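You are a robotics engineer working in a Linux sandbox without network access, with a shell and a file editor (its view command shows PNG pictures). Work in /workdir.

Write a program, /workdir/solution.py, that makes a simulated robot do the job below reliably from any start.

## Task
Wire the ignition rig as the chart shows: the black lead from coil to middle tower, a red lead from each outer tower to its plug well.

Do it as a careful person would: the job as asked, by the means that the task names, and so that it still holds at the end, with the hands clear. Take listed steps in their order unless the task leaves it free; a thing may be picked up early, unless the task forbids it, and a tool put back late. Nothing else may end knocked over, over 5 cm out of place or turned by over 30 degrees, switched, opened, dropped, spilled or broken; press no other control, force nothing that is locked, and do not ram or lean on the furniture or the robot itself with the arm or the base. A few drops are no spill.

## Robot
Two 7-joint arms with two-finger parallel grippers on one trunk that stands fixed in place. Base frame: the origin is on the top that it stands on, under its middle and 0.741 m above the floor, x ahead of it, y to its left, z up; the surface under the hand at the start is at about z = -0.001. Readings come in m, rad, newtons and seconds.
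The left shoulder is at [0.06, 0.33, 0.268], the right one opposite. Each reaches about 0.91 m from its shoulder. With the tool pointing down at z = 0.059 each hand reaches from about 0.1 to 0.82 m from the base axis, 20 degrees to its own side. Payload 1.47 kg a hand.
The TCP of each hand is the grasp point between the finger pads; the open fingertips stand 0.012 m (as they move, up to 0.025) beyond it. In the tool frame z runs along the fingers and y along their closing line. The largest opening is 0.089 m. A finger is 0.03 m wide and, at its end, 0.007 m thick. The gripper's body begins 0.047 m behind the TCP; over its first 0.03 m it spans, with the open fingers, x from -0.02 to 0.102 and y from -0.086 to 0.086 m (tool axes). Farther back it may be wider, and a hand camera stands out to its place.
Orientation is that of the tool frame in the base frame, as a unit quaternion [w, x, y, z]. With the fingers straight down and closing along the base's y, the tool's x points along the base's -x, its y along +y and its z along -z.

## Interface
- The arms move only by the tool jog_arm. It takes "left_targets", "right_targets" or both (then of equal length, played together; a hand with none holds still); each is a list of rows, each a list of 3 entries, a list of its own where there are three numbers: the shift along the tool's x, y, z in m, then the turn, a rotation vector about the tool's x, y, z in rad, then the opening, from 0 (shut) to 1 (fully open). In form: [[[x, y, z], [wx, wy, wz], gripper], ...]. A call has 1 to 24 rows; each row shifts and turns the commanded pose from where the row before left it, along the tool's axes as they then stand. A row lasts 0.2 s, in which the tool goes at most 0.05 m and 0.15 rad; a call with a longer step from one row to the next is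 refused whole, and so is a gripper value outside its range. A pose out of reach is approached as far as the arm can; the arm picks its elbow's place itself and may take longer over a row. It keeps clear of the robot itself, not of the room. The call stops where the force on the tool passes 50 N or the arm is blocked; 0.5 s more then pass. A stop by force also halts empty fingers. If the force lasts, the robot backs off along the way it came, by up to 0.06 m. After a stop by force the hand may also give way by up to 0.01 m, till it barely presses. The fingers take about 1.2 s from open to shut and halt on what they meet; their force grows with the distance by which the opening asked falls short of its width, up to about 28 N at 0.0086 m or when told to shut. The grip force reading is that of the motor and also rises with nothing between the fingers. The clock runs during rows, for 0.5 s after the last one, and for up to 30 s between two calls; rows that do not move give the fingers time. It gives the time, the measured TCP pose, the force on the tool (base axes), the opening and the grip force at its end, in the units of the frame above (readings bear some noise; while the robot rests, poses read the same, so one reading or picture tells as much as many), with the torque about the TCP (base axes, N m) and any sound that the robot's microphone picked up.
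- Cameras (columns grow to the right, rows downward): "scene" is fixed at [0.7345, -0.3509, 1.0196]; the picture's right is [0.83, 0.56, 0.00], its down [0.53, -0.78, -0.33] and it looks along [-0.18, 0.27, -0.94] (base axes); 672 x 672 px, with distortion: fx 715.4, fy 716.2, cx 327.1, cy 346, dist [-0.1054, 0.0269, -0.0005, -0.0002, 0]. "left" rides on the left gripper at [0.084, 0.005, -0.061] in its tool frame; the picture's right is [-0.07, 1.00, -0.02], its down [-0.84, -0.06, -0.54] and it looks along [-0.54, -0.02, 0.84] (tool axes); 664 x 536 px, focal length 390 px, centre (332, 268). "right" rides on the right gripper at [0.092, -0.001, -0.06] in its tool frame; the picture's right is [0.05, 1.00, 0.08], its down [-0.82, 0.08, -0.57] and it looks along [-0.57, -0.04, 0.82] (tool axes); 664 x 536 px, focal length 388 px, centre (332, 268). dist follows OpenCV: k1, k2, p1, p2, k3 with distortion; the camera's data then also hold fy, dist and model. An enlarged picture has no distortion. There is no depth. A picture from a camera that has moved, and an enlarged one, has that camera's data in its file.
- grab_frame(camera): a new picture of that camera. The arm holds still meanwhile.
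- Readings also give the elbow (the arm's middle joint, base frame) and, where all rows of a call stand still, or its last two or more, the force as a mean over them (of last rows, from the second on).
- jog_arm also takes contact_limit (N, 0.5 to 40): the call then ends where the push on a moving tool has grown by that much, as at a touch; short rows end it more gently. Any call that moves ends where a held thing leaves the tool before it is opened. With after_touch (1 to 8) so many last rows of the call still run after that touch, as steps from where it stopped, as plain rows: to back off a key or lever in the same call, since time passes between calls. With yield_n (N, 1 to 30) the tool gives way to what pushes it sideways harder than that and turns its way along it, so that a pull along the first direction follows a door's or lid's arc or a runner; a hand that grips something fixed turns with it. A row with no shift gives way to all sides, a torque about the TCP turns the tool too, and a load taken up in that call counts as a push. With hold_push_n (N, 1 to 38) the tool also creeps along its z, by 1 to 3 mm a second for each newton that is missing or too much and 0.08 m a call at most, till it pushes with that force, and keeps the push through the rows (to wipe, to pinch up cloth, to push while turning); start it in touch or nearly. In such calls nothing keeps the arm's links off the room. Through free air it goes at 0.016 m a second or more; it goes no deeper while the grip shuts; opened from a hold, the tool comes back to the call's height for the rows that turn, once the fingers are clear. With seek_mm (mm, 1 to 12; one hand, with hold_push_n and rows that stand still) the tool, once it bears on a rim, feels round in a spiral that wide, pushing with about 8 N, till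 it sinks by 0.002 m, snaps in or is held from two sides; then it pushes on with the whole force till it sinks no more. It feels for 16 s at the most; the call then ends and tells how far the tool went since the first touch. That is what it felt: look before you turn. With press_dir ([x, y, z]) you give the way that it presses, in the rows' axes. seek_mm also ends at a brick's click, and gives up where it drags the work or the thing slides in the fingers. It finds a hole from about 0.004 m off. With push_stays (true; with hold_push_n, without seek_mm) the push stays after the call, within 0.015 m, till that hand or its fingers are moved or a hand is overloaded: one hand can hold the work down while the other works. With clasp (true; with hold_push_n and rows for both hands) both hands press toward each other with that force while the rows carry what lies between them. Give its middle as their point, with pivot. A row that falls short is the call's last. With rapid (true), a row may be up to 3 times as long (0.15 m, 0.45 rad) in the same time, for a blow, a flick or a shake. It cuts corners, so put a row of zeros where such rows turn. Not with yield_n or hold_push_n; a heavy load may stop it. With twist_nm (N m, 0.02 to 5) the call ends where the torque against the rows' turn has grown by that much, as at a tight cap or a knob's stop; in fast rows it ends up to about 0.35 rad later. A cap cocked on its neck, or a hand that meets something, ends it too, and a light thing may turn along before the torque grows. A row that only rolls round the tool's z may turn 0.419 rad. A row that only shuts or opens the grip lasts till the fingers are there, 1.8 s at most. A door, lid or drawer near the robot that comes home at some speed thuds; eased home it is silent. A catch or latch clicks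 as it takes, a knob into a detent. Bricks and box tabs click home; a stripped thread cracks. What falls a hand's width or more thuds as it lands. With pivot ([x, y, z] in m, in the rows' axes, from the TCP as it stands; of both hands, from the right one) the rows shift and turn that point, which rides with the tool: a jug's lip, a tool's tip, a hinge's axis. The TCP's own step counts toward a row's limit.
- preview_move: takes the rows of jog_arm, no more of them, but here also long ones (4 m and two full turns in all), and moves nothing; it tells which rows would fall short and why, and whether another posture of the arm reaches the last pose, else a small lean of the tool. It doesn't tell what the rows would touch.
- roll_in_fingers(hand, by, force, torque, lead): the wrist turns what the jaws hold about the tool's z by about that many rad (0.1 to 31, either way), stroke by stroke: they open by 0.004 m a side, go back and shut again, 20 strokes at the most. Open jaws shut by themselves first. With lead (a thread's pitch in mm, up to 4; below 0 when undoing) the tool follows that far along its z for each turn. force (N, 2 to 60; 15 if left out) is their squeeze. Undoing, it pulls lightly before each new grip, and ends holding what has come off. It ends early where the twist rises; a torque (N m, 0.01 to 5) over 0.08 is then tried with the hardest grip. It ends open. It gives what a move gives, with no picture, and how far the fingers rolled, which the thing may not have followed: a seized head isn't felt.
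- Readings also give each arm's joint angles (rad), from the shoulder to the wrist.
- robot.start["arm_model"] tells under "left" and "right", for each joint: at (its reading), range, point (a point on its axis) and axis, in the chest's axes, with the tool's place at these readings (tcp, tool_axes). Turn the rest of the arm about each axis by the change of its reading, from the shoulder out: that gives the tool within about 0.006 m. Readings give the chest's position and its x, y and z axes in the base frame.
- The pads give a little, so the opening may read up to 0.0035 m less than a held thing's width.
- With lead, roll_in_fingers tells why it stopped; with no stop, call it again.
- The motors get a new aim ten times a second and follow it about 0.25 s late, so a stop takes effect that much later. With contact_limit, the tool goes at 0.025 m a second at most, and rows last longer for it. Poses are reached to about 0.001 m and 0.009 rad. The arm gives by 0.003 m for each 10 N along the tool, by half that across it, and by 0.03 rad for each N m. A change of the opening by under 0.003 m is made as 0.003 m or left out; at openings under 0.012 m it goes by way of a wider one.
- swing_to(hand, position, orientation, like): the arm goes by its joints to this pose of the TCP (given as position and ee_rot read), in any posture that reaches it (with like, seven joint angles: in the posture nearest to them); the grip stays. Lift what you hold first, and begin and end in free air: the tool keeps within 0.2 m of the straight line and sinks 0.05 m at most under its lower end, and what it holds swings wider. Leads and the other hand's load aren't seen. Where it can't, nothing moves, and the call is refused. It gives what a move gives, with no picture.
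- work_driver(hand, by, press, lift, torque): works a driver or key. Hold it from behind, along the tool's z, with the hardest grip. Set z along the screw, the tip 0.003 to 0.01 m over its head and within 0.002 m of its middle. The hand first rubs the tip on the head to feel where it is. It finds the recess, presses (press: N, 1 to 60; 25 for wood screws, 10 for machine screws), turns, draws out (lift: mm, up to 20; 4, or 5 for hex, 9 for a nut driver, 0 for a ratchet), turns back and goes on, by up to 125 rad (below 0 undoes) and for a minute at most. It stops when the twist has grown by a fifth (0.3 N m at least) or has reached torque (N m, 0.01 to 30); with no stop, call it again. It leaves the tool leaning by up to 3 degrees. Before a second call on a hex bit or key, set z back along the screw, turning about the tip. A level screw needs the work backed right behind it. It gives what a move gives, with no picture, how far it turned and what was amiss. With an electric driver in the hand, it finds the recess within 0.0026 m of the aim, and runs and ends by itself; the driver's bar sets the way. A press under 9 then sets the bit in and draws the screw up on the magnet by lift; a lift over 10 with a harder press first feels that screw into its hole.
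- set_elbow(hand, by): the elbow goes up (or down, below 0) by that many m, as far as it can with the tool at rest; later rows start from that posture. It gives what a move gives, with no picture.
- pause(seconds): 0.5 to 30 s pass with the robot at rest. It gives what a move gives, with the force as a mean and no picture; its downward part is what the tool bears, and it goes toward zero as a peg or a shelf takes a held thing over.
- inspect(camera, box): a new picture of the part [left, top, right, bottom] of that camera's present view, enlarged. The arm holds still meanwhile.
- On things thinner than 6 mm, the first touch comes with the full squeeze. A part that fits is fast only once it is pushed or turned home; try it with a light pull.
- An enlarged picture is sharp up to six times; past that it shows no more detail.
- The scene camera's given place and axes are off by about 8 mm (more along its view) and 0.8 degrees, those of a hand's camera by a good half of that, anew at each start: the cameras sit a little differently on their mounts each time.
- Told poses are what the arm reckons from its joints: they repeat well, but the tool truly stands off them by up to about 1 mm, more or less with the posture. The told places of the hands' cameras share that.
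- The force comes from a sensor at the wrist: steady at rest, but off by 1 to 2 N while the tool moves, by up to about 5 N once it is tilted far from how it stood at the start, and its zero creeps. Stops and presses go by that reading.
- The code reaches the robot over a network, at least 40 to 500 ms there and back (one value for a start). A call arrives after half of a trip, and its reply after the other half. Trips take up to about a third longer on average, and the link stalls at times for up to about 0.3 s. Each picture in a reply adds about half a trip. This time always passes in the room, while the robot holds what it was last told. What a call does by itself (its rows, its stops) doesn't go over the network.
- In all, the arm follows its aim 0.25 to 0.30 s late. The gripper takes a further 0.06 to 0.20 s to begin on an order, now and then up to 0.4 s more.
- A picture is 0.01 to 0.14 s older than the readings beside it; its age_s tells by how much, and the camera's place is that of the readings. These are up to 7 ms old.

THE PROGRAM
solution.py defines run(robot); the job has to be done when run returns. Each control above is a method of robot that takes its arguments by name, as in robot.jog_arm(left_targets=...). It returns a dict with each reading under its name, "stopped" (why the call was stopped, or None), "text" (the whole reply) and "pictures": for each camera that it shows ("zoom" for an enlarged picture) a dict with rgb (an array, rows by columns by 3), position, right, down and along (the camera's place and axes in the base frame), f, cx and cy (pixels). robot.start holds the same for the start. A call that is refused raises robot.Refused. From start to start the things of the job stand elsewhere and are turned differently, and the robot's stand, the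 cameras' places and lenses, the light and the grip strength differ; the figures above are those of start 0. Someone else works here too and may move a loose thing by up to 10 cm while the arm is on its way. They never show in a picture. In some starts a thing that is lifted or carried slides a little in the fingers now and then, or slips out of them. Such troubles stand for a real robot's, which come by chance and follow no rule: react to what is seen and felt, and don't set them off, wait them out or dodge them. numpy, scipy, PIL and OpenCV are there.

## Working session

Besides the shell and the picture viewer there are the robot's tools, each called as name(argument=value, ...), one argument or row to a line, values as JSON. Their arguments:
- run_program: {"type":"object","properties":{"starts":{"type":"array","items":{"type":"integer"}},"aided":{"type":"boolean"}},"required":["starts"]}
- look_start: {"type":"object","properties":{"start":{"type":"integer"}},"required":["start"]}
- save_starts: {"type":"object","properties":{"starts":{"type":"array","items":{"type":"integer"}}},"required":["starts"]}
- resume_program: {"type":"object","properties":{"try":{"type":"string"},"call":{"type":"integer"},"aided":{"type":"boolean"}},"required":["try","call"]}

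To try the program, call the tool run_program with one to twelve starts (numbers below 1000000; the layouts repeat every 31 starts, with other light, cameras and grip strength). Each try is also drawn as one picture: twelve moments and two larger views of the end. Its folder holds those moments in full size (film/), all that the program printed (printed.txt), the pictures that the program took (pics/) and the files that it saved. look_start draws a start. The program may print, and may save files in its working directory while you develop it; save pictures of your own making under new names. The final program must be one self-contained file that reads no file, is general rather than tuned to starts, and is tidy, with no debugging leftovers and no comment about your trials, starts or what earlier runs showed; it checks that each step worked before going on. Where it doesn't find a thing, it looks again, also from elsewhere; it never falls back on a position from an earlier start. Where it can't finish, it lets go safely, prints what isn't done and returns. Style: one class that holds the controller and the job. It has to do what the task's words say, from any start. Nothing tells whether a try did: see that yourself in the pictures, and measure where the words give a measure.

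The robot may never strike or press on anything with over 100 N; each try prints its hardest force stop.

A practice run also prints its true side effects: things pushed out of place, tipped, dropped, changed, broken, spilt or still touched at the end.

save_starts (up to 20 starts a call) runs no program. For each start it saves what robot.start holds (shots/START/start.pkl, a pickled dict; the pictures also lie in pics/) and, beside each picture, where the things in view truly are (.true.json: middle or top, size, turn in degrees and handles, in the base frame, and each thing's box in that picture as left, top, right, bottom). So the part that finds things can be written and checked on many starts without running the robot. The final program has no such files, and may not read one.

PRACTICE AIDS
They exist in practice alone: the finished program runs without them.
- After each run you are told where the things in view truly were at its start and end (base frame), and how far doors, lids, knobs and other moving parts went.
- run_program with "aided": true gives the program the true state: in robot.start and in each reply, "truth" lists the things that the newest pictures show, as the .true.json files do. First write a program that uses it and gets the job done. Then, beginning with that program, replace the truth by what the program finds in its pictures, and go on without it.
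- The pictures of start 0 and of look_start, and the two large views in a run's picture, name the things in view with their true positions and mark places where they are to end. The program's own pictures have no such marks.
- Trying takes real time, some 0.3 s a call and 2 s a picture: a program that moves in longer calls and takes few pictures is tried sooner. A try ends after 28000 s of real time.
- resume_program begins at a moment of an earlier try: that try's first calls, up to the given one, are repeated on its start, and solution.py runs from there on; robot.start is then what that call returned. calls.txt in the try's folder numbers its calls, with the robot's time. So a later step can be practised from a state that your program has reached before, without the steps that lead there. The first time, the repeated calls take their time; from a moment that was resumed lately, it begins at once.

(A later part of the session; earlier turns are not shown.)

View /workdir/view/m.png

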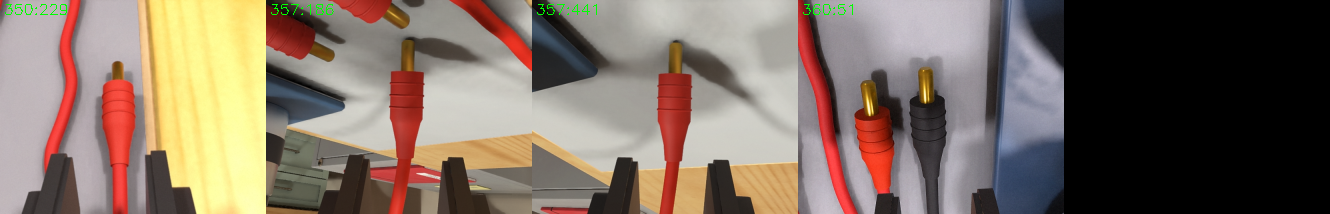

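run_program(
  starts=[362,363,364,366,367,368,369,370,371,372,373,374],
)

```text
start 362: the program ran to its end; ended at 639 s after 392 calls; force stops 0; side effects: none; picture: runs/061_start362/film.png
truly, at the start (base frame, m): coil lead middle [0.529, 0.211, 0.004]; black lead boot middle [0.689, 0.218, 0.008], turned -85.0 degrees; black lead boot middle [0.369, 0.203, 0.008], turned 89.0 degrees; red plug lead middle [0.615, 0.188, 0.004]; red lead boot middle [0.855, 0.198, 0.008], turned 87.0 degrees; red lead boot middle [0.375, 0.176, 0.008], turned 84.0 degrees; red plug lead middle [0.447, 0.153, 0.004]; red lead boot middle [0.686, 0.164, 0.008], turned 69.0 degrees; red lead boot middle [0.207, 0.142, 0.008], turned -72.0 degrees; red plug lead middle [0.617, 0.134, 0.004]; red lead boot middle [0.857, 0.145, 0.008], turned 87.0 degrees; red lead boot middle [0.378, 0.122, 0.008], turned 84.0 degrees; red plug lead middle [0.449, 0.099, 0.004]; red lead boot middle [0.689, 0.11, 0.008], turned 69.0 degrees; red lead boot middle [0.209, 0.088, 0.008], turned -71.0 degrees; ignition rig middle [0.524, 0.306, 0.055], turned -177.0 degrees
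truly, at the end (base frame, m): coil lead middle [0.391, 0.298, 0.208]; black lead boot middle [0.44, 0.303, 0.124], turned -84.0 degrees; black lead boot middle [0.33, 0.297, 0.118], turned 169.0 degrees; red plug lead middle [0.56, 0.315, 0.211]; red lead boot middle [0.595, 0.309, 0.076], turned 157.0 degrees; red lead boot middle [0.465, 0.28, 0.113], turned -130.0 degrees; red plug lead middle [0.59, 0.326, 0.211]; red lead boot middle [0.714, 0.315, 0.076], turned 83.0 degrees; red lead boot middle [0.463, 0.328, 0.114], turned 33.0 degrees; red plug lead middle [0.492, 0.298, 0.222]; red lead boot middle [0.535, 0.307, 0.075], turned 130.0 degrees; red lead boot middle [0.417, 0.277, 0.114], turned -109.0 degrees; red plug lead middle [0.542, 0.331, 0.211]; red lead boot middle [0.415, 0.326, 0.113], turned -69.0 degrees; red lead boot middle [0.655, 0.313, 0.075], turned -3.0 degrees; ignition chart middle [0.55, -0.25, 0.124], turned -177.0 degrees
Wired: coil to middle, D to 2, 1 to A, B to 3, C to 4

start 363: the program ran to its end; ended at 776 s after 418 calls; force stops 0; side effects: none; picture: runs/061_start363/film.png
truly, at the start (base frame, m): coil lead middle [0.548, 0.236, 0.007]; black lead boot middle [0.707, 0.248, 0.011], turned -83.0 degrees; black lead boot middle [0.388, 0.224, 0.011], turned 91.0 degrees; red plug lead middle [0.634, 0.215, 0.006]; red lead boot middle [0.874, 0.233, 0.011], turned 88.0 degrees; red lead boot middle [0.395, 0.198, 0.011], turned 83.0 degrees; red plug lead middle [0.467, 0.176, 0.006]; red lead boot middle [0.706, 0.193, 0.011], turned 75.0 degrees; red lead boot middle [0.227, 0.158, 0.011], turned -69.0 degrees; red plug lead middle [0.638, 0.161, 0.006]; red lead boot middle [0.878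, 0.179, 0.011], turned 88.0 degrees; red lead boot middle [0.399, 0.144, 0.011], turned 83.0 degrees; red plug lead middle [0.471, 0.122, 0.006]; red lead boot middle [0.71, 0.14, 0.011], turned 75.0 degrees; red lead boot middle [0.231, 0.104, 0.011], turned -69.0 degrees; ignition chart middle [0.567, -0.229, 0.126], turned -176.0 degrees
truly, at the end (base frame, m): coil lead middle [0.405, 0.319, 0.212]; black lead boot middle [0.346, 0.317, 0.12], turned 19.0 degrees; black lead boot middle [0.456, 0.326, 0.126], turned 102.0 degrees; red plug lead middle [0.51, 0.312, 0.224]; red lead boot middle [0.551, 0.332, 0.078], turned 131.0 degrees; red lead boot middle [0.434, 0.3, 0.116], turned -127.0 degrees; red plug lead middle [0.56, 0.352, 0.213]; red lead boot middle [0.43, 0.348, 0.116], turned -102.0 degrees; red lead boot middle [0.67, 0.341, 0.078], turned -153.0 degrees; red plug lead middle [0.562, 0.326, 0.224]; red lead boot middle [0.611, 0.337, 0.078], turned 131.0 degrees; red lead boot middle [0.481, 0.303, 0.116], turned -122.0 degrees; red plug lead middle [0.609, 0.35, 0.212]; red lead boot middle [0.73, 0.346, 0.078], turned 80.0 degrees; red lead boot middle [0.478, 0.351, 0.116], turned 68.0 degrees
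Wired: coil to middle, D to 2, 1 to A, B to 3, C to 4

start 364: the program ran to its end; ended at 696 s after 428 calls; force stops 0; side effects: none; picture: runs/061_start364/film.png
truly, at the start (base frame, m): coil lead middle [0.551, 0.127, 0.012]; black lead boot middle [0.709, 0.108, 0.016], turned -94.0 degrees; black lead boot middle [0.392, 0.145, 0.016], turned 80.0 degrees; red plug lead middle [0.632, 0.09, 0.011]; red lead boot middle [0.87, 0.061, 0.016], turned 77.0 degrees; red lead boot middle [0.393, 0.118, 0.016], turned 72.0 degrees; red plug lead middle [0.46, 0.083, 0.011]; red lead boot middle [0.698, 0.054, 0.016], turned 64.0 degrees; red lead boot middle [0.221, 0.111, 0.016], turned -80.0 degrees; red plug lead middle [0.625, 0.036, 0.011]; red lead boot middle [0.864, 0.008, 0.016], turned 77.0 degrees; red lead boot middle [0.387, 0.064, 0.016], turned 72.0 degrees; red plug lead middle [0.453, 0.029, 0.011]; red lead boot middle [0.692, 0.001, 0.016], turned 64.0 degrees; red lead boot middle [0.215, 0.057, 0.016], turned -80.0 degrees; ignition rig middle [0.562, 0.222, 0.063], turned 173.0 degrees
truly, at the end (base frame, m): coil lead middle [0.428, 0.236, 0.216]; black lead boot middle [0.478, 0.232, 0.131], turned -84.0 degrees; black lead boot middle [0.368, 0.244, 0.125], turned 171.0 degrees; red plug lead middle [0.529, 0.209, 0.229]; red lead boot middle [0.572, 0.22, 0.083], turned 112.0 degrees; red lead boot middle [0.451, 0.211, 0.121], turned -118.0 degrees; red plug lead middle [0.585, 0.238, 0.218]; red lead boot middle [0.457, 0.259, 0.121], turned -112.0 degrees; red lead boot middle [0.691, 0.206, 0.083], turned -173.0 degrees; red plug lead middle [0.583, 0.211, 0.229]; red lead boot middle [0.632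, 0.213, 0.083], turned 123.0 degrees; red lead boot middle [0.499, 0.205, 0.121], turned -123.0 degrees; red plug lead middle [0.631, 0.227, 0.216]; red lead boot middle [0.751, 0.199, 0.083], turned 63.0 degrees; red lead boot middle [0.505, 0.253, 0.121], turned 11.0 degrees; ignition chart middle [0.518, -0.332, 0.131], turned 173.0 degrees
Wired: coil to middle, D to 2, 1 to A, B to 3, C to 4

start 366: the program ran to its end; ended at 832 s after 413 calls; force stops 0; side effects: none; picture: runs/061_start366/film.png
truly, at the start (base frame, m): coil lead middle [0.566, 0.187, 0.012]; black lead boot middle [0.726, 0.178, 0.016], turned -91.0 degrees; black lead boot middle [0.406, 0.194, 0.016], turned 84.0 degrees; red plug lead middle [0.65, 0.155, 0.012]; red lead boot middle [0.89, 0.143, 0.016], turned 81.0 degrees; red lead boot middle [0.41, 0.167, 0.016], turned 76.0 degrees; red plug lead middle [0.479, 0.137, 0.012]; red lead boot middle [0.718, 0.125, 0.016], turned 68.0 degrees; red lead boot middle [0.239, 0.148, 0.016], turned -76.0 degrees; red plug lead middle [0.647, 0.101, 0.012]; red lead boot middle [0.887, 0.089, 0.016], turned 81.0 degrees; red lead boot middle [0.407, 0.113, 0.016], turned 76.0 degrees; red plug lead middle [0.476, 0.083, 0.012]; red lead boot middle [0.716, 0.071, 0.016], turned 68.0 degrees; red lead boot middle [0.236, 0.094, 0.016], turned -76.0 degrees; ignition rig middle [0.571, 0.282, 0.063], turned 177.0 degrees
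truly, at the end (base frame, m): coil lead middle [0.433, 0.288, 0.217]; black lead boot middle [0.487, 0.287, 0.131], turned -107.0 degrees; black lead boot middle [0.377, 0.291, 0.125], turned -141.0 degrees; red plug lead middle [0.539, 0.267, 0.229]; red lead boot middle [0.582, 0.281, 0.083], turned 113.0 degrees; red lead boot middle [0.461, 0.264, 0.121], turned -120.0 degrees; red plug lead middle [0.641, 0.292, 0.217]; red lead boot middle [0.761, 0.273, 0.083], turned 63.0 degrees; red lead boot middle [0.512, 0.309, 0.121], turned 22.0 degrees; red plug lead middle [0.592, 0.273, 0.229]; red lead boot middle [0.642, 0.279, 0.083], turned 129.0 degrees; red lead boot middle [0.509, 0.261, 0.121], turned -129.0 degrees; red plug lead middle [0.59, 0.299, 0.219]; red lead boot middle [0.464, 0.312, 0.121], turned -120.0 degrees; red lead boot middle [0.701, 0.276, 0.083], turned -71.0 degrees
Wired: coil to middle, D to 2, 1 to A, B to 3, C to 4

start 367: the program ran to its end; ended at 833 s after 489 calls; force stops 0; side effects: none; picture: runs/061_start367/film.png
truly, at the start (base frame, m): coil lead middle [0.532, -0.189, 0.008]; black lead boot middle [0.372, -0.196, 0.012], turned 96.0 degrees; black lead boot middle [0.692, -0.181, 0.012], turned -91.0 degrees; red plug lead middle [0.446, -0.166, 0.008]; red lead boot middle [0.206, -0.176, 0.012], turned -105.0 degrees; red lead boot middle [0.686, -0.158, 0.012], turned 96.0 degrees; red plug lead middle [0.614, -0.131, 0.008]; red lead boot middle [0.374, -0.142, 0.012], turned -96.0 degrees; red lead boot middle [0.854, -0.12, 0.012], turned 113.0 degrees; red plug lead middle [0.443, -0.116, 0.008]; red lead boot middle [0.203, -0.124, 0.012], turned 93.0 degrees; red lead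 boot middle [0.683, -0.118, 0.012], turned -96.0 degrees; red plug lead middle [0.612, -0.081, 0.008]; red lead boot middle [0.372, -0.083, 0.013], turned -119.0 degrees; red lead boot middle [0.851, -0.063, 0.012], turned 96.0 degrees; ignition rig middle [0.536, -0.285, 0.059], turned 3.0 degrees
truly, at the end (base frame, m): coil lead middle [0.675, -0.278, 0.214]; black lead boot middle [0.732, -0.275, 0.121], turned -168.0 degrees; black lead boot middle [0.622, -0.281, 0.127], turned -103.0 degrees; red plug lead middle [0.548, -0.291, 0.209]; red lead boot middle [0.645, -0.255, 0.118], turned -66.0 degrees; red lead boot middle [0.527, -0.285, 0.079], turned -171.0 degrees; red plug lead middle [0.517, -0.302, 0.215]; red lead boot middle [0.647, -0.304, 0.117], turned 67.0 degrees; red lead boot middle [0.407, -0.29, 0.079], turned 27.0 degrees; red plug lead middle [0.585, -0.273, 0.19]; red lead boot middle [0.597, -0.258, 0.118], turned -34.0 degrees; red lead boot middle [0.468, -0.288, 0.08], turned 77.0 degrees; red plug lead middle [0.475, -0.298, 0.213]; red lead boot middle [0.347, -0.293, 0.079], turned -75.0 degrees; red lead boot middle [0.599, -0.306, 0.117], turned 148.0 degrees
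Wired: coil to middle, D to 2, 1 to A, B to 3, C to 4

start 368: the program ran to its end; ended at 827 s after 460 calls; force stops 0; side effects: none; picture: runs/061_start368/film.png
truly, at the start (base frame, m): coil lead middle [0.533, -0.159, 0.006]; black lead boot middle [0.374, -0.175, 0.009], turned 98.0 degrees; black lead boot middle [0.692, -0.141, 0.009], turned -87.0 degrees; red plug lead middle [0.446, -0.14, 0.005]; red lead boot middle [0.207, -0.166, 0.009], turned -90.0 degrees; red lead boot middle [0.684, -0.115, 0.009], turned -95.0 degrees; red plug lead middle [0.612, -0.095, 0.005]; red lead boot middle [0.373, -0.121, 0.009], turned -103.0 degrees; red lead boot middle [0.851, -0.069, 0.009], turned 113.0 degrees; red plug lead middle [0.44, -0.087, 0.005]; red lead boot middle [0.201, -0.112, 0.009], turned -90.0 degrees; red lead boot middle [0.679, -0.061, 0.009], turned -95.0 degrees; red plug lead middle [0.606, -0.042, 0.005]; red lead boot middle [0.367, -0.067, 0.009], turned -103.0 degrees; red lead boot middle [0.845, -0.016, 0.009], turned 113.0 degrees; ignition rig middle [0.543, -0.253, 0.057], turned 6.0 degrees
truly, at the end (base frame, m): coil lead middle [0.683, -0.237, 0.211]; black lead boot middle [0.738, -0.232, 0.119], turned -127.0 degrees; black lead boot middle [0.628, -0.245, 0.125], turned -110.0 degrees; red plug lead middle [0.473, -0.27, 0.211]; red lead boot middle [0.355, -0.274, 0.077], turned -68.0 degrees; red lead boot middle [0.607, -0.271, 0.115], turned 119.0 degrees; red plug lead middle [0.527, -0.27, 0.213]; red lead boot middle [0.655, -0.266, 0.115], turned 98.0 degrees; red lead boot middle [0.415, -0.267, 0.077], turned 41.0 degrees; red plug lead middle [0.569, -0.22, 0.204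]; red lead boot middle [0.602, -0.223, 0.115], turned -16.0 degrees; red lead boot middle [0.475, -0.261, 0.077], turned 92.0 degrees; red plug lead middle [0.58, -0.223, 0.222]; red lead boot middle [0.534, -0.254, 0.077], turned -97.0 degrees; red lead boot middle [0.65, -0.218, 0.115], turned 84.0 degrees; ignition chart middle [0.447, 0.307, 0.125], turned 1.0 degrees
Wired: coil to middle, D to 2, 1 to A, B to 3, C to 4

start 369: the program ran to its end; ended at 815 s after 405 calls; force stops 0; side effects: none; picture: runs/061_start369/film.png
truly, at the start (base frame, m): coil lead middle [0.548, -0.143, 0.006]; black lead boot middle [0.388, -0.154, 0.01], turned 96.0 degrees; black lead boot middle [0.707, -0.132, 0.01], turned -89.0 degrees; red plug lead middle [0.461, -0.122, 0.006]; red lead boot middle [0.222, -0.138, 0.01], turned -92.0 degrees; red lead boot middle [0.7, -0.105, 0.01], turned -97.0 degrees; red plug lead middle [0.629, -0.083, 0.006]; red lead boot middle [0.389, -0.099, 0.01], turned -105.0 degrees; red lead boot middle [0.868, -0.067, 0.01], turned 111.0 degrees; red plug lead middle [0.457, -0.068, 0.006]; red lead boot middle [0.218, -0.084, 0.01], turned -92.0 degrees; red lead boot middle [0.697, -0.051, 0.01], turned -97.0 degrees; red plug lead middle [0.625, -0.029, 0.006]; red lead boot middle [0.386, -0.046, 0.01], turned -105.0 degrees; red lead boot middle [0.865, -0.013, 0.01], turned 111.0 degrees; ignition rig middle [0.554, -0.238, 0.057], turned 4.0 degrees
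truly, at the end (base frame, m): coil lead middle [0.695, -0.229, 0.211]; black lead boot middle [0.749, -0.224, 0.119], turned -130.0 degrees; black lead boot middle [0.639, -0.233, 0.125], turned -112.0 degrees; red plug lead middle [0.603, -0.223, 0.183]; red lead boot middle [0.614, -0.211, 0.115], turned -28.0 degrees; red lead boot middle [0.485, -0.243, 0.077], turned 46.0 degrees; red plug lead middle [0.488, -0.253, 0.211]; red lead boot middle [0.365, -0.251, 0.077], turned -65.0 degrees; red lead boot middle [0.617, -0.258, 0.115], turned 96.0 degrees; red plug lead middle [0.542, -0.255, 0.214]; red lead boot middle [0.665, -0.255, 0.115], turned 54.0 degrees; red lead boot middle [0.425, -0.247, 0.077], turned 139.0 degrees; red plug lead middle [0.598, -0.227, 0.223]; red lead boot middle [0.662, -0.206, 0.115], turned -62.0 degrees; red lead boot middle [0.545, -0.239, 0.077], turned -164.0 degrees; ignition chart middle [0.494, 0.324, 0.126], turned 4.0 degrees
Wired: coil to middle, D to 2, 1 to A, B to 3, C to 4

start 370: the program ran to its end; ended at 730 s after 385 calls; force stops 0; side effects: none; picture: runs/061_start370/film.png
truly, at the start (base frame, m): coil lead middle [0.52, 0.158, 0.01]; black lead boot middle [0.68, 0.152, 0.014], turned -90.0 degrees; black lead boot middle [0.36, 0.162, 0.014], turned 85.0 degrees; red plug lead middle [0.604, 0.127, 0.01]; red lead boot middle [0.844, 0.12, 0.014], turned 82.0 degrees; red lead boot middle [0.364, 0.135, 0.014], turned 77.0 degrees; red plug lead middle [0.433, 0.106, 0.01]; red lead boot middle [0.673, 0.098, 0.014], turned 69.0 degrees; red lead boot middle [0.193, 0.114, 0.014], turned -75.0 degrees; red plug lead middle [0.602, 0.073, 0.01]; red lead boot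 middle [0.842, 0.066, 0.014], turned 82.0 degrees; red lead boot middle [0.362, 0.081, 0.014], turned 77.0 degrees; red plug lead middle [0.431, 0.052, 0.01]; red lead boot middle [0.671, 0.044, 0.014], turned 69.0 degrees; red lead boot middle [0.191, 0.06, 0.014], turned -75.0 degrees; ignition chart middle [0.488, -0.311, 0.13], turned 178.0 degrees
truly, at the end (base frame, m): coil lead middle [0.39, 0.248, 0.214]; black lead boot middle [0.328, 0.259, 0.123], turned -22.0 degrees; black lead boot middle [0.439, 0.256, 0.129], turned 81.0 degrees; red plug lead middle [0.595, 0.264, 0.215]; red lead boot middle [0.713, 0.247, 0.081], turned 80.0 degrees; red lead boot middle [0.463, 0.279, 0.119], turned -18.0 degrees; red plug lead middle [0.481, 0.235, 0.228]; red lead boot middle [0.533, 0.253, 0.081], turned 117.0 degrees; red lead boot middle [0.413, 0.232, 0.119], turned -136.0 degrees; red plug lead middle [0.541, 0.243, 0.227]; red lead boot middle [0.593, 0.251, 0.081], turned 141.0 degrees; red lead boot middle [0.461, 0.231, 0.119], turned -134.0 degrees; red plug lead middle [0.542, 0.27, 0.217]; red lead boot middle [0.415, 0.281, 0.119], turned -92.0 degrees; red lead boot middle [0.653, 0.249, 0.081], turned 19.0 degrees; ignition chart middle [0.488, -0.311, 0.13], turned 178.0 degrees
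Wired: coil to middle, D to 2, 1 to A, B to 3, C to 4

start 371: the program ran to its end; ended at 778 s after 398 calls; force stops 0; side effects: none; picture: runs/061_start371/film.png
truly, at the start (base frame, m): coil lead middle [0.549, -0.172, 0.005]; black lead boot middle [0.389, -0.172, 0.009], turned 93.0 degrees; black lead boot middle [0.709, -0.17, 0.009], turned -93.0 degrees; red plug lead middle [0.464, -0.145, 0.005]; red lead boot middle [0.223, -0.146, 0.009], turned -96.0 degrees; red lead boot middle [0.704, -0.143, 0.009], turned -101.0 degrees; red plug lead middle [0.633, -0.117, 0.005]; red lead boot middle [0.393, -0.118, 0.009], turned -109.0 degrees; red lead boot middle [0.873, -0.115, 0.009], turned 107.0 degrees; red plug lead middle [0.463, -0.091, 0.005]; red lead boot middle [0.223, -0.092, 0.009], turned -96.0 degrees; red lead boot middle [0.703, -0.089, 0.009], turned -101.0 degrees; red plug lead middle [0.633, -0.063, 0.005]; red lead boot middle [0.393, -0.064, 0.009], turned -109.0 degrees; red lead boot middle [0.873, -0.061, 0.009], turned 107.0 degrees; ignition rig middle [0.549, -0.267, 0.057], turned 0.0 degrees
truly, at the end (base frame, m): coil lead middle [0.689, -0.266, 0.211]; black lead boot middle [0.745, -0.266, 0.119], turned -150.0 degrees; black lead boot middle [0.635, -0.267, 0.125], turned -108.0 degrees; red plug lead middle [0.529, -0.283, 0.212]; red lead boot middle [0.658, -0.291, 0.115], turned 65.0 degrees; red lead boot middle [0.42, -0.268, 0.077], turned 40.0 degrees; red plug lead middle [0.598, -0.255, 0.18]; red lead boot middle [0.61, -0.244, 0.115], turned -30.0 degrees; red lead boot middle [0.48, -0.268, 0.077], turned 69.0 degrees; red plug lead middle [0.478, -0.278, 0.211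]; red lead boot middle [0.36, -0.268, 0.077], turned -71.0 degrees; red lead boot middle [0.611, -0.291, 0.115], turned 139.0 degrees; red plug lead middle [0.587, -0.252, 0.222]; red lead boot middle [0.659, -0.242, 0.115], turned -68.0 degrees; red lead boot middle [0.539, -0.267, 0.077], turned 154.0 degrees; ignition chart middle [0.542, 0.294, 0.125], turned 1.0 degrees
Wired: coil to middle, D to 2, 1 to A, B to 3, C to 4

start 372: the program ran to its end; ended at 785 s after 418 calls; force stops 0; side effects: none; picture: runs/061_start372/film.png
truly, at the start (base frame, m): coil lead middle [0.555, -0.12, 0.011]; black lead boot middle [0.396, -0.136, 0.015], turned 98.0 degrees; black lead boot middle [0.714, -0.102, 0.015], turned -87.0 degrees; red plug lead middle [0.468, -0.101, 0.011]; red lead boot middle [0.229, -0.127, 0.015], turned -90.0 degrees; red lead boot middle [0.706, -0.076, 0.015], turned -95.0 degrees; red plug lead middle [0.634, -0.056, 0.011]; red lead boot middle [0.395, -0.082, 0.015], turned -103.0 degrees; red lead boot middle [0.872, -0.031, 0.015], turned 113.0 degrees; red plug lead middle [0.462, -0.048, 0.011]; red lead boot middle [0.223, -0.073, 0.015], turned -90.0 degrees; red lead boot middle [0.7, -0.022, 0.015], turned -95.0 degrees; red plug lead middle [0.628, -0.003, 0.011]; red lead boot middle [0.389, -0.028, 0.015], turned -103.0 degrees; red lead boot middle [0.866, 0.023, 0.015], turned 113.0 degrees; ignition chart middle [0.469, 0.346, 0.131], turned 6.0 degrees
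truly, at the end (base frame, m): coil lead middle [0.702, -0.197, 0.217]; black lead boot middle [0.76, -0.193, 0.125], turned -162.0 degrees; black lead boot middle [0.65, -0.206, 0.131], turned -96.0 degrees; red plug lead middle [0.577, -0.223, 0.214]; red lead boot middle [0.555, -0.216, 0.083], turned -92.0 degrees; red lead boot middle [0.671, -0.179, 0.121], turned 100.0 degrees; red plug lead middle [0.506, -0.233, 0.217]; red lead boot middle [0.377, -0.235, 0.083], turned -59.0 degrees; red lead boot middle [0.628, -0.232, 0.121], turned 111.0 degrees; red plug lead middle [0.555, -0.231, 0.219]; red lead boot middle [0.676, -0.227, 0.121], turned 55.0 degrees; red lead boot middle [0.436, -0.228, 0.083], turned -126.0 degrees; red plug lead middle [0.603, -0.181, 0.181]; red lead boot middle [0.624, -0.185, 0.121], turned -44.0 degrees; red lead boot middle [0.496, -0.222, 0.083], turned 46.0 degrees; ignition chart middle [0.469, 0.346, 0.131], turned 6.0 degrees
Wired: coil to middle, D to 2, 1 to A, B to 3, C to 4

start 373: the program ran to its end; ended at 701 s after 406 calls; force stops 0; side effects: none; picture: runs/061_start373/film.png
truly, at the start (base frame, m): coil lead middle [0.531, -0.166, 0.005]; black lead boot middle [0.371, -0.178, 0.009], turned 97.0 degrees; black lead boot middle [0.69, -0.153, 0.009], turned -89.0 degrees; red plug lead middle [0.444, -0.145, 0.005]; red lead boot middle [0.205, -0.165, 0.009], turned -92.0 degrees; red lead boot middle [0.683, -0.126, 0.009], turned -97.0 degrees; red plug lead middle [0.611, -0.105, 0.005]; red lead boot middle [0.372, -0.124, 0.009], turned -105.0 degrees; red lead boot middle [0.851, -0.085, 0.009], turned 112.0 degrees; red plug lead middle [0.44, -0.092, 0.005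]; red lead boot middle [0.2, -0.111, 0.009], turned -92.0 degrees; red lead boot middle [0.679, -0.072, 0.009], turned -97.0 degrees; red plug lead middle [0.607, -0.051, 0.005]; red lead boot middle [0.368, -0.07, 0.009], turned -105.0 degrees; red lead boot middle [0.846, -0.032, 0.009], turned 112.0 degrees; ignition rig middle [0.539, -0.261, 0.057], turned 5.0 degrees
truly, at the end (base frame, m): coil lead middle [0.677, -0.248, 0.211]; black lead boot middle [0.734, -0.245, 0.119], turned -141.0 degrees; black lead boot middle [0.624, -0.255, 0.125], turned -99.0 degrees; red plug lead middle [0.563, -0.236, 0.207]; red lead boot middle [0.598, -0.233, 0.115], turned -26.0 degrees; red lead boot middle [0.47, -0.266, 0.077], turned 46.0 degrees; red plug lead middle [0.521, -0.277, 0.213]; red lead boot middle [0.649, -0.276, 0.115], turned 66.0 degrees; red lead boot middle [0.41, -0.271, 0.077], turned 68.0 degrees; red plug lead middle [0.549, -0.268, 0.209]; red lead boot middle [0.529, -0.262, 0.077], turned -85.0 degrees; red lead boot middle [0.646, -0.228, 0.115], turned 90.0 degrees; red plug lead middle [0.479, -0.275, 0.21]; red lead boot middle [0.35, -0.276, 0.077], turned -72.0 degrees; red lead boot middle [0.601, -0.28, 0.115], turned 141.0 degrees; ignition chart middle [0.536, 0.299, 0.125], turned 1.0 degrees
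Wired: coil to middle, D to 2, 1 to A, B to 3, C to 4

start 374: the program ran to its end; ended at 757 s after 402 calls; force stops 0; side effects: none; picture: runs/061_start374/film.png
truly, at the start (base frame, m): coil lead middle [0.524, 0.115, 0.012]; black lead boot middle [0.683, 0.101, 0.016], turned -92.0 degrees; black lead boot middle [0.364, 0.128, 0.016], turned 82.0 degrees; red plug lead middle [0.606, 0.081, 0.012]; red lead boot middle [0.846, 0.061, 0.016], turned 79.0 degrees; red lead boot middle [0.367, 0.101, 0.016], turned 74.0 degrees; red plug lead middle [0.435, 0.068, 0.012]; red lead boot middle [0.674, 0.048, 0.016], turned 66.0 degrees; red lead boot middle [0.196, 0.088, 0.016], turned -78.0 degrees; red plug lead middle [0.602, 0.027, 0.012]; red lead boot middle [0.841, 0.007, 0.016], turned 79.0 degrees; red lead boot middle [0.363, 0.047, 0.016], turned 74.0 degrees; red plug lead middle [0.43, 0.014, 0.012]; red lead boot middle [0.67, -0.006, 0.016], turned 66.0 degrees; red lead boot middle [0.191, 0.034, 0.016], turned -78.0 degrees; ignition rig middle [0.532, 0.21, 0.064], turned 175.0 degrees
truly, at the end (base frame, m): coil lead middle [0.394, 0.221, 0.217]; black lead boot middle [0.448, 0.217, 0.132], turned 143.0 degrees; black lead boot middle [0.338, 0.227, 0.126], turned 97.0 degrees; red plug lead middle [0.499, 0.198, 0.23]; red lead boot middle [0.542, 0.209, 0.084], turned 97.0 degrees; red lead boot middle [0.421, 0.195, 0.122], turned -108.0 degrees; red plug lead middle [0.602, 0.218, 0.217]; red lead boot middle [0.721, 0.195, 0.084], turned 65.0 degrees; red lead boot middle [0.474, 0.239, 0.122], turned 13.0 degrees; red plug lead middle [0.553, 0.201, 0.229]; red lead boot middle [0.602,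 0.204, 0.084], turned 114.0 degrees; red lead boot middle [0.469, 0.191, 0.122], turned -115.0 degrees; red plug lead middle [0.551, 0.226, 0.22]; red lead boot middle [0.426, 0.243, 0.122], turned -116.0 degrees; red lead boot middle [0.662, 0.2, 0.084], turned -43.0 degrees; ignition chart middle [0.492, -0.344, 0.132], turned 175.0 degrees
Wired: coil to middle, D to 2, 1 to A, B to 3, C to 4
```

run_program(
  starts=[375,376,377,378,379,380,385,396,427],
)

```text
start 375: the program ran to its end; ended at 753 s after 453 calls; force stops 0; side effects: none; picture: runs/062_start375/film.png
truly, at the start (base frame, m): coil lead middle [0.534, 0.19, 0.01]; black lead boot middle [0.694, 0.181, 0.014], turned -91.0 degrees; black lead boot middle [0.374, 0.198, 0.014], turned 84.0 degrees; red plug lead middle [0.618, 0.158, 0.01]; red lead boot middle [0.857, 0.145, 0.014], turned 81.0 degrees; red lead boot middle [0.378, 0.17, 0.014], turned 76.0 degrees; red plug lead middle [0.447, 0.14, 0.01]; red lead boot middle [0.686, 0.127, 0.014], turned 68.0 degrees; red lead boot middle [0.207, 0.152, 0.014], turned -76.0 degrees; red plug lead middle [0.615, 0.104, 0.01]; red lead boot middle [0.855, 0.092, 0.014], turned 81.0 degrees; red lead boot middle [0.375, 0.117, 0.014], turned 76.0 degrees; red plug lead middle [0.444, 0.086, 0.01]; red lead boot middle [0.683, 0.073, 0.014], turned 68.0 degrees; red lead boot middle [0.204, 0.098, 0.014], turned -76.0 degrees; ignition chart middle [0.544, -0.275, 0.13], turned 179.0 degrees
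truly, at the end (base frame, m): coil lead middle [0.406, 0.285, 0.214]; black lead boot middle [0.455, 0.29, 0.13], turned -93.0 degrees; black lead boot middle [0.344, 0.295, 0.124], turned -165.0 degrees; red plug lead middle [0.561, 0.274, 0.227]; red lead boot middle [0.61, 0.281, 0.082], turned 91.0 degrees; red lead boot middle [0.477, 0.265, 0.12], turned -133.0 degrees; red plug lead middle [0.5, 0.267, 0.227]; red lead boot middle [0.549, 0.285, 0.082], turned -145.0 degrees; red lead boot middle [0.429, 0.267, 0.12], turned 111.0 degrees; red plug lead middle [0.61, 0.293, 0.215]; red lead boot middle [0.729, 0.275, 0.082], turned 71.0 degrees; red lead boot middle [0.48, 0.312, 0.12], turned 10.0 degrees; red plug lead middle [0.56, 0.302, 0.218]; red lead boot middle [0.432, 0.315, 0.12], turned -112.0 degrees; red lead boot middle [0.669, 0.278, 0.082], turned -87.0 degrees; ignition chart middle [0.544, -0.275, 0.13], turned 179.0 degrees
Wired: coil to middle, D to 2, 1 to A, B to 3, C to 4

start 376: the program ran to its end; ended at 749 s after 411 calls; force stops 0; side effects: none; picture: runs/062_start376/film.png
truly, at the start (base frame, m): coil lead middle [0.552, 0.175, 0.006]; black lead boot middle [0.711, 0.161, 0.01], turned -93.0 degrees; black lead boot middle [0.392, 0.189, 0.01], turned 82.0 degrees; red plug lead middle [0.634, 0.141, 0.006]; red lead boot middle [0.873, 0.119, 0.01], turned 79.0 degrees; red lead boot middle [0.395, 0.161, 0.01], turned 74.0 degrees; red plug lead middle [0.462, 0.129, 0.006]; red lead boot middle [0.701, 0.107, 0.01], turned 66.0 degrees; red lead boot middle [0.223, 0.15, 0.01], turned -78.0 degrees; red plug lead middle [0.629, 0.087, 0.006]; red lead boot middle [0.868, 0.065,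 0.01], turned 79.0 degrees; red lead boot middle [0.39, 0.108, 0.01], turned 74.0 degrees; red plug lead middle [0.457, 0.075, 0.006]; red lead boot middle [0.697, 0.054, 0.01], turned 66.0 degrees; red lead boot middle [0.218, 0.096, 0.01], turned -78.0 degrees; ignition rig middle [0.56, 0.27, 0.057], turned 175.0 degrees
truly, at the end (base frame, m): coil lead middle [0.428, 0.278, 0.21]; black lead boot middle [0.366, 0.287, 0.119], turned -23.0 degrees; black lead boot middle [0.476, 0.278, 0.125], turned 96.0 degrees; red plug lead middle [0.527, 0.256, 0.223]; red lead boot middle [0.57, 0.269, 0.077], turned 103.0 degrees; red lead boot middle [0.45, 0.256, 0.115], turned -125.0 degrees; red plug lead middle [0.63, 0.277, 0.211]; red lead boot middle [0.749, 0.254, 0.077], turned 61.0 degrees; red lead boot middle [0.502, 0.299, 0.115], turned 41.0 degrees; red plug lead middle [0.58, 0.26, 0.223]; red lead boot middle [0.63, 0.264, 0.077], turned 126.0 degrees; red lead boot middle [0.497, 0.252, 0.115], turned -133.0 degrees; red plug lead middle [0.58, 0.284, 0.214]; red lead boot middle [0.454, 0.304, 0.115], turned -85.0 degrees; red lead boot middle [0.69, 0.259, 0.077], turned 22.0 degrees; ignition chart middle [0.532, -0.29, 0.126], turned 176.0 degrees
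Wired: coil to middle, D to 2, 1 to A, B to 3, C to 4

start 377: the program ran to its end; ended at 713 s after 414 calls; force stops 0; side effects: none; picture: runs/062_start377/film.png
truly, at the start (base frame, m): coil lead middle [0.533, -0.246, 0.009]; black lead boot middle [0.373, -0.234, 0.012], turned 88.0 degrees; black lead boot middle [0.692, -0.257, 0.012], turned -97.0 degrees; red plug lead middle [0.45, -0.213, 0.008]; red lead boot middle [0.21, -0.196, 0.012], turned -100.0 degrees; red lead boot middle [0.689, -0.229, 0.012], turned -105.0 degrees; red plug lead middle [0.621, -0.198, 0.008]; red lead boot middle [0.382, -0.181, 0.012], turned -113.0 degrees; red lead boot middle [0.861, -0.214, 0.012], turned 103.0 degrees; red plug lead middle [0.454, -0.159, 0.008]; red lead boot middle [0.214, -0.142, 0.012], turned -100.0 degrees; red lead boot middle [0.693, -0.176, 0.012], turned -105.0 degrees; red plug lead middle [0.625, -0.144, 0.008]; red lead boot middle [0.386, -0.127, 0.012], turned -113.0 degrees; red lead boot middle [0.865, -0.161, 0.012], turned 103.0 degrees; ignition rig middle [0.526, -0.341, 0.06], turned -4.0 degrees
truly, at the end (base frame, m): coil lead middle [0.663, -0.348, 0.214]; black lead boot middle [0.721, -0.355, 0.122], turned 173.0 degrees; black lead boot middle [0.611, -0.348, 0.128], turned -115.0 degrees; red plug lead middle [0.503, -0.354, 0.215]; red lead boot middle [0.633, -0.373, 0.118], turned 70.0 degrees; red lead boot middle [0.397, -0.332, 0.08], turned 19.0 degrees; red plug lead middle [0.576, -0.318, 0.173]; red lead boot middle [0.589, -0.322, 0.118], turned -35.0 degrees; red lead boot middle [0.457, -0.337, 0.08], turned 47.0 degrees; red plug lead middle [0.454, -0.346, 0.214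]; red lead boot middle [0.337, -0.328, 0.08], turned -72.0 degrees; red lead boot middle [0.585, -0.369, 0.118], turned 138.0 degrees; red plug lead middle [0.567, -0.326, 0.227]; red lead boot middle [0.516, -0.34, 0.08], turned -122.0 degrees; red lead boot middle [0.637, -0.325, 0.118], turned 63.0 degrees; ignition rig middle [0.526, -0.341, 0.06], turned -4.0 degrees
Wired: coil to middle, D to 2, 1 to A, B to 3, C to 4

start 378: the program ran to its end; ended at 683 s after 387 calls; force stops 0; side effects: none; picture: runs/062_start378/film.png
truly, at the start (base frame, m): coil lead middle [0.516, 0.134, 0.01]; black lead boot middle [0.676, 0.122, 0.014], turned -92.0 degrees; black lead boot middle [0.356, 0.145, 0.014], turned 82.0 degrees; red plug lead middle [0.599, 0.101, 0.01]; red lead boot middle [0.838, 0.084, 0.014], turned 81.0 degrees; red lead boot middle [0.359, 0.118, 0.014], turned 77.0 degrees; red plug lead middle [0.427, 0.086, 0.01]; red lead boot middle [0.667, 0.069, 0.014], turned 63.0 degrees; red lead boot middle [0.188, 0.103, 0.014], turned -78.0 degrees; red plug lead middle [0.595, 0.047, 0.01]; red lead boot middle [0.834, 0.03, 0.014], turned 81.0 degrees; red lead boot middle [0.356, 0.064, 0.014], turned 77.0 degrees; red plug lead middle [0.424, 0.032, 0.01]; red lead boot middle [0.663, 0.015, 0.014], turned 62.0 degrees; red lead boot middle [0.184, 0.049, 0.014], turned -78.0 degrees; ignition rig middle [0.523, 0.229, 0.061], turned 176.0 degrees
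truly, at the end (base frame, m): coil lead middle [0.388, 0.236, 0.214]; black lead boot middle [0.439, 0.236, 0.129], turned -106.0 degrees; black lead boot middle [0.328, 0.243, 0.123], turned 137.0 degrees; red plug lead middle [0.49, 0.221, 0.227]; red lead boot middle [0.533, 0.229, 0.081], turned 114.0 degrees; red lead boot middle [0.413, 0.213, 0.119], turned -109.0 degrees; red plug lead middle [0.535, 0.223, 0.228]; red lead boot middle [0.593, 0.224, 0.081], turned 96.0 degrees; red lead boot middle [0.46, 0.21, 0.119], turned -128.0 degrees; red plug lead middle [0.594, 0.234, 0.215]; red lead boot middle [0.712, 0.216, 0.081], turned 75.0 degrees; red lead boot middle [0.464, 0.258, 0.119], turned -4.0 degrees; red plug lead middle [0.542, 0.244, 0.218]; red lead boot middle [0.416, 0.261, 0.119], turned -97.0 degrees; red lead boot middle [0.653, 0.22, 0.081], turned -46.0 degrees; ignition chart middle [0.556, -0.332, 0.13], turned 176.0 degrees
Wired: coil to middle, D to 2, 1 to A, B to 3, C to 4

start 379: the program ran to its end; ended at 790 s after 438 calls; force stops 0; side effects: none; picture: runs/062_start379/film.png
truly, at the start (base frame, m): coil lead middle [0.542, -0.195, 0.004]; black lead boot middle [0.382, -0.189, 0.008], turned 90.0 degrees; black lead boot middle [0.702, -0.201, 0.008], turned -96.0 degrees; red plug lead middle [0.459, -0.165, 0.004]; red lead boot middle [0.219, -0.155, 0.008], turned -99.0 degrees; red lead boot middle [0.698, -0.174, 0.008], turned -104.0 degrees; red plug lead middle [0.629, -0.144, 0.004]; red lead boot middle [0.39, -0.135, 0.008], turned -112.0 degrees; red lead boot middle [0.869, -0.154, 0.008], turned 105.0 degrees; red plug lead middle [0.461, -0.111, 0.004]; red lead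 boot middle [0.221, -0.101, 0.008], turned -99.0 degrees; red lead boot middle [0.7, -0.12, 0.008], turned -104.0 degrees; red plug lead middle [0.631, -0.09, 0.004]; red lead boot middle [0.392, -0.081, 0.008], turned -112.0 degrees; red lead boot middle [0.871, -0.1, 0.008], turned 105.0 degrees; ignition rig middle [0.539, -0.291, 0.056], turned -2.0 degrees
truly, at the end (base frame, m): coil lead middle [0.677, -0.294, 0.21]; black lead boot middle [0.734, -0.298, 0.118], turned -162.0 degrees; black lead boot middle [0.624, -0.295, 0.124], turned -115.0 degrees; red plug lead middle [0.525, -0.307, 0.212]; red lead boot middle [0.647, -0.319, 0.114], turned 44.0 degrees; red lead boot middle [0.409, -0.286, 0.076], turned -115.0 degrees; red plug lead middle [0.572, -0.256, 0.191]; red lead boot middle [0.601, -0.27, 0.114], turned -35.0 degrees; red lead boot middle [0.47, -0.288, 0.076], turned 61.0 degrees; red plug lead middle [0.467, -0.3, 0.21]; red lead boot middle [0.349, -0.284, 0.076], turned -75.0 degrees; red lead boot middle [0.599, -0.317, 0.114], turned 119.0 degrees; red plug lead middle [0.578, -0.265, 0.221]; red lead boot middle [0.529, -0.29, 0.076], turned -158.0 degrees; red lead boot middle [0.649, -0.271, 0.114], turned 71.0 degrees
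Wired: coil to middle, D to 2, 1 to A, B to 3, C to 4

start 380: the program ran to its end; ended at 704 s after 409 calls; force stops 0; side effects: none; picture: runs/062_start380/film.png
truly, at the start (base frame, m): coil lead middle [0.504, -0.116, 0.007]; black lead boot middle [0.345, -0.133, 0.011], turned 98.0 degrees; black lead boot middle [0.663, -0.099, 0.011], turned -88.0 degrees; red plug lead middle [0.417, -0.098, 0.007]; red lead boot middle [0.178, -0.123, 0.011], turned -89.0 degrees; red lead boot middle [0.655, -0.073, 0.011], turned -93.0 degrees; red plug lead middle [0.583, -0.053, 0.007]; red lead boot middle [0.344, -0.078, 0.011], turned -107.0 degrees; red lead boot middle [0.822, -0.028, 0.011], turned 112.0 degrees; red plug lead middle [0.411, -0.044, 0.007]; red lead boot middle [0.172, -0.069, 0.011], turned -89.0 degrees; red lead boot middle [0.65, -0.019, 0.011], turned -93.0 degrees; red plug lead middle [0.577, 0.0, 0.007]; red lead boot middle [0.339, -0.025, 0.011], turned -107.0 degrees; red lead boot middle [0.816, 0.025, 0.011], turned 112.0 degrees; ignition rig middle [0.514, -0.211, 0.059], turned 6.0 degrees
truly, at the end (base frame, m): coil lead middle [0.651, -0.195, 0.213]; black lead boot middle [0.709, -0.19, 0.121], turned -156.0 degrees; black lead boot middle [0.599, -0.203, 0.127], turned -88.0 degrees; red plug lead middle [0.527, -0.22, 0.21]; red lead boot middle [0.504, -0.212, 0.079], turned -52.0 degrees; red lead boot middle [0.62, -0.176, 0.117], turned 87.0 degrees; red plug lead middle [0.496, -0.23, 0.214]; red lead boot middle [0.625, -0.224, 0.117], turned 64.0 degrees; red lead boot middle [0.385, -0.225, 0.079], turned 67.0 degrees; red plug lead middle [0.528, -0.179, 0.214]; red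 lead boot middle [0.573, -0.181, 0.117], turned -29.0 degrees; red lead boot middle [0.445, -0.218, 0.079], turned 94.0 degrees; red plug lead middle [0.454, -0.228, 0.213]; red lead boot middle [0.326, -0.231, 0.079], turned -66.0 degrees; red lead boot middle [0.577, -0.229, 0.117], turned 120.0 degrees; ignition chart middle [0.494, 0.346, 0.127], turned 7.0 degrees
Wired: coil to middle, D to 2, 1 to A, B to 3, C to 4

start 385: the program ran to its end; ended at 739 s after 392 calls; force stops 0; side effects: none; picture: runs/062_start385/film.png
truly, at the start (base frame, m): coil lead middle [0.558, -0.218, 0.005]; black lead boot middle [0.398, -0.215, 0.009], turned 92.0 degrees; black lead boot middle [0.718, -0.219, 0.009], turned -94.0 degrees; red plug lead middle [0.474, -0.189, 0.005]; red lead boot middle [0.233, -0.186, 0.009], turned -97.0 degrees; red lead boot middle [0.713, -0.192, 0.009], turned -102.0 degrees; red plug lead middle [0.644, -0.164, 0.005]; red lead boot middle [0.404, -0.161, 0.009], turned -110.0 degrees; red lead boot middle [0.884, -0.167, 0.009], turned 106.0 degrees; red plug lead middle [0.474, -0.135, 0.005]; red lead boot middle [0.234, -0.132, 0.009], turned -97.0 degrees; red lead boot middle [0.714, -0.138, 0.009], turned -102.0 degrees; red plug lead middle [0.644, -0.11, 0.005]; red lead boot middle [0.404, -0.107, 0.009], turned -110.0 degrees; red lead boot middle [0.884, -0.113, 0.009], turned 106.0 degrees; ignition rig middle [0.557, -0.313, 0.056], turned -1.0 degrees
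truly, at the end (base frame, m): coil lead middle [0.697, -0.313, 0.21]; black lead boot middle [0.753, -0.315, 0.118], turned -149.0 degrees; black lead boot middle [0.642, -0.315, 0.124], turned -122.0 degrees; red plug lead middle [0.611, -0.299, 0.163]; red lead boot middle [0.619, -0.291, 0.114], turned -40.0 degrees; red lead boot middle [0.488, -0.312, 0.076], turned 45.0 degrees; red plug lead middle [0.491, -0.322, 0.21]; red lead boot middle [0.368, -0.311, 0.076], turned -79.0 degrees; red lead boot middle [0.618, -0.338, 0.114], turned 133.0 degrees; red plug lead middle [0.541, -0.328, 0.213]; red lead boot middle [0.666, -0.339, 0.114], turned 66.0 degrees; red lead boot middle [0.428, -0.312, 0.076], turned 109.0 degrees; red plug lead middle [0.607, -0.263, 0.206]; red lead boot middle [0.667, -0.291, 0.114], turned -49.0 degrees; red lead boot middle [0.547, -0.313, 0.076], turned 58.0 degrees; ignition chart middle [0.553, 0.245, 0.125], turned 0.0 degrees
Wired: coil to middle, D to 2, 1 to A, B to 3, C to 4

start 396: the program ran to its end; ended at 787 s after 397 calls; force stops 0; side effects: none; picture: runs/062_start396/film.png
truly, at the start (base frame, m): coil lead middle [0.563, -0.16, 0.008]; black lead boot middle [0.403, -0.171, 0.012], turned 96.0 degrees; black lead boot middle [0.722, -0.148, 0.012], turned -89.0 degrees; red plug lead middle [0.476, -0.139, 0.008]; red lead boot middle [0.237, -0.156, 0.012], turned -92.0 degrees; red lead boot middle [0.715, -0.122, 0.012], turned -97.0 degrees; red plug lead middle [0.643, -0.1, 0.008]; red lead boot middle [0.404, -0.117, 0.012], turned -105.0 degrees; red lead boot middle [0.883, -0.083, 0.012], turned 111.0 degrees; red plug lead middle [0.472, -0.085, 0.008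]; red lead boot middle [0.233, -0.102, 0.012], turned -92.0 degrees; red lead boot middle [0.711, -0.068, 0.012], turned -97.0 degrees; red plug lead middle [0.64, -0.046, 0.008]; red lead boot middle [0.4, -0.063, 0.012], turned -105.0 degrees; red lead boot middle [0.879, -0.029, 0.012], turned 111.0 degrees; ignition rig middle [0.57, -0.255, 0.059], turned 4.0 degrees
truly, at the end (base frame, m): coil lead middle [0.708, -0.244, 0.214]; black lead boot middle [0.765, -0.241, 0.122], turned -160.0 degrees; black lead boot middle [0.655, -0.25, 0.128], turned -99.0 degrees; red plug lead middle [0.617, -0.24, 0.186]; red lead boot middle [0.501, -0.261, 0.08], turned 57.0 degrees; red plug lead middle [0.61, -0.226, 0.224]; red lead boot middle [0.677, -0.223, 0.118], turned -59.0 degrees; red lead boot middle [0.56, -0.256, 0.079], turned 90.0 degrees; red plug lead middle [0.556, -0.271, 0.216]; red lead boot middle [0.441, -0.265, 0.079], turned 140.0 degrees; red plug lead middle [0.505, -0.27, 0.214]; red lead boot middle [0.381, -0.269, 0.079], turned -61.0 degrees; red lead boot middle [0.632, -0.275, 0.118], turned 110.0 degrees; ignition chart middle [0.537, 0.295, 0.128], turned 5.0 degrees
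Wired: coil to middle, D to 2, 1 to A, B to 3, C to 4

start 427: the program ran to its end; ended at 759 s after 469 calls; force stops 0; side effects: none; picture: runs/062_start427/film.png
truly, at the start (base frame, m): coil lead middle [0.563, -0.16, 0.008]; black lead boot middle [0.403, -0.171, 0.012], turned 96.0 degrees; black lead boot middle [0.722, -0.148, 0.012], turned -89.0 degrees; red plug lead middle [0.476, -0.139, 0.008]; red lead boot middle [0.237, -0.156, 0.012], turned -92.0 degrees; red lead boot middle [0.715, -0.122, 0.012], turned -97.0 degrees; red plug lead middle [0.643, -0.1, 0.008]; red lead boot middle [0.404, -0.117, 0.012], turned -105.0 degrees; red lead boot middle [0.883, -0.083, 0.012], turned 111.0 degrees; red plug lead middle [0.472, -0.085, 0.008]; red lead boot middle [0.233, -0.102, 0.012], turned -92.0 degrees; red lead boot middle [0.711, -0.068, 0.012], turned -97.0 degrees; red plug lead middle [0.64, -0.046, 0.008]; red lead boot middle [0.4, -0.063, 0.012], turned -105.0 degrees; red lead boot middle [0.879, -0.029, 0.012], turned 111.0 degrees; ignition rig middle [0.57, -0.255, 0.059], turned 4.0 degrees
truly, at the end (base frame, m): coil lead middle [0.712, -0.245, 0.213]; black lead boot middle [0.765, -0.241, 0.122], turned -101.0 degrees; black lead boot middle [0.655, -0.25, 0.128], turned -114.0 degrees; red plug lead middle [0.614, -0.236, 0.225]; red lead boot middle [0.677, -0.223, 0.118], turned -60.0 degrees; red lead boot middle [0.56, -0.256, 0.079], turned -159.0 degrees; red plug lead middle [0.551, -0.275, 0.215]; red lead boot middle [0.68, -0.272, 0.118], turned 90.0 degrees; red lead boot middle [0.44, -0.265, 0.08], turned 39.0 degrees; red plug lead middle [0.619, -0.24, 0.184]; red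 lead boot middle [0.629, -0.228, 0.118], turned -25.0 degrees; red lead boot middle [0.501, -0.26, 0.08], turned 76.0 degrees; red plug lead middle [0.505, -0.271, 0.214]; red lead boot middle [0.381, -0.269, 0.08], turned -49.0 degrees; red lead boot middle [0.632, -0.275, 0.118], turned 114.0 degrees; ignition chart middle [0.529, 0.298, 0.128], turned 4.0 degrees
Wired: coil to middle, D to 2, 1 to A, B to 3, C to 4
```

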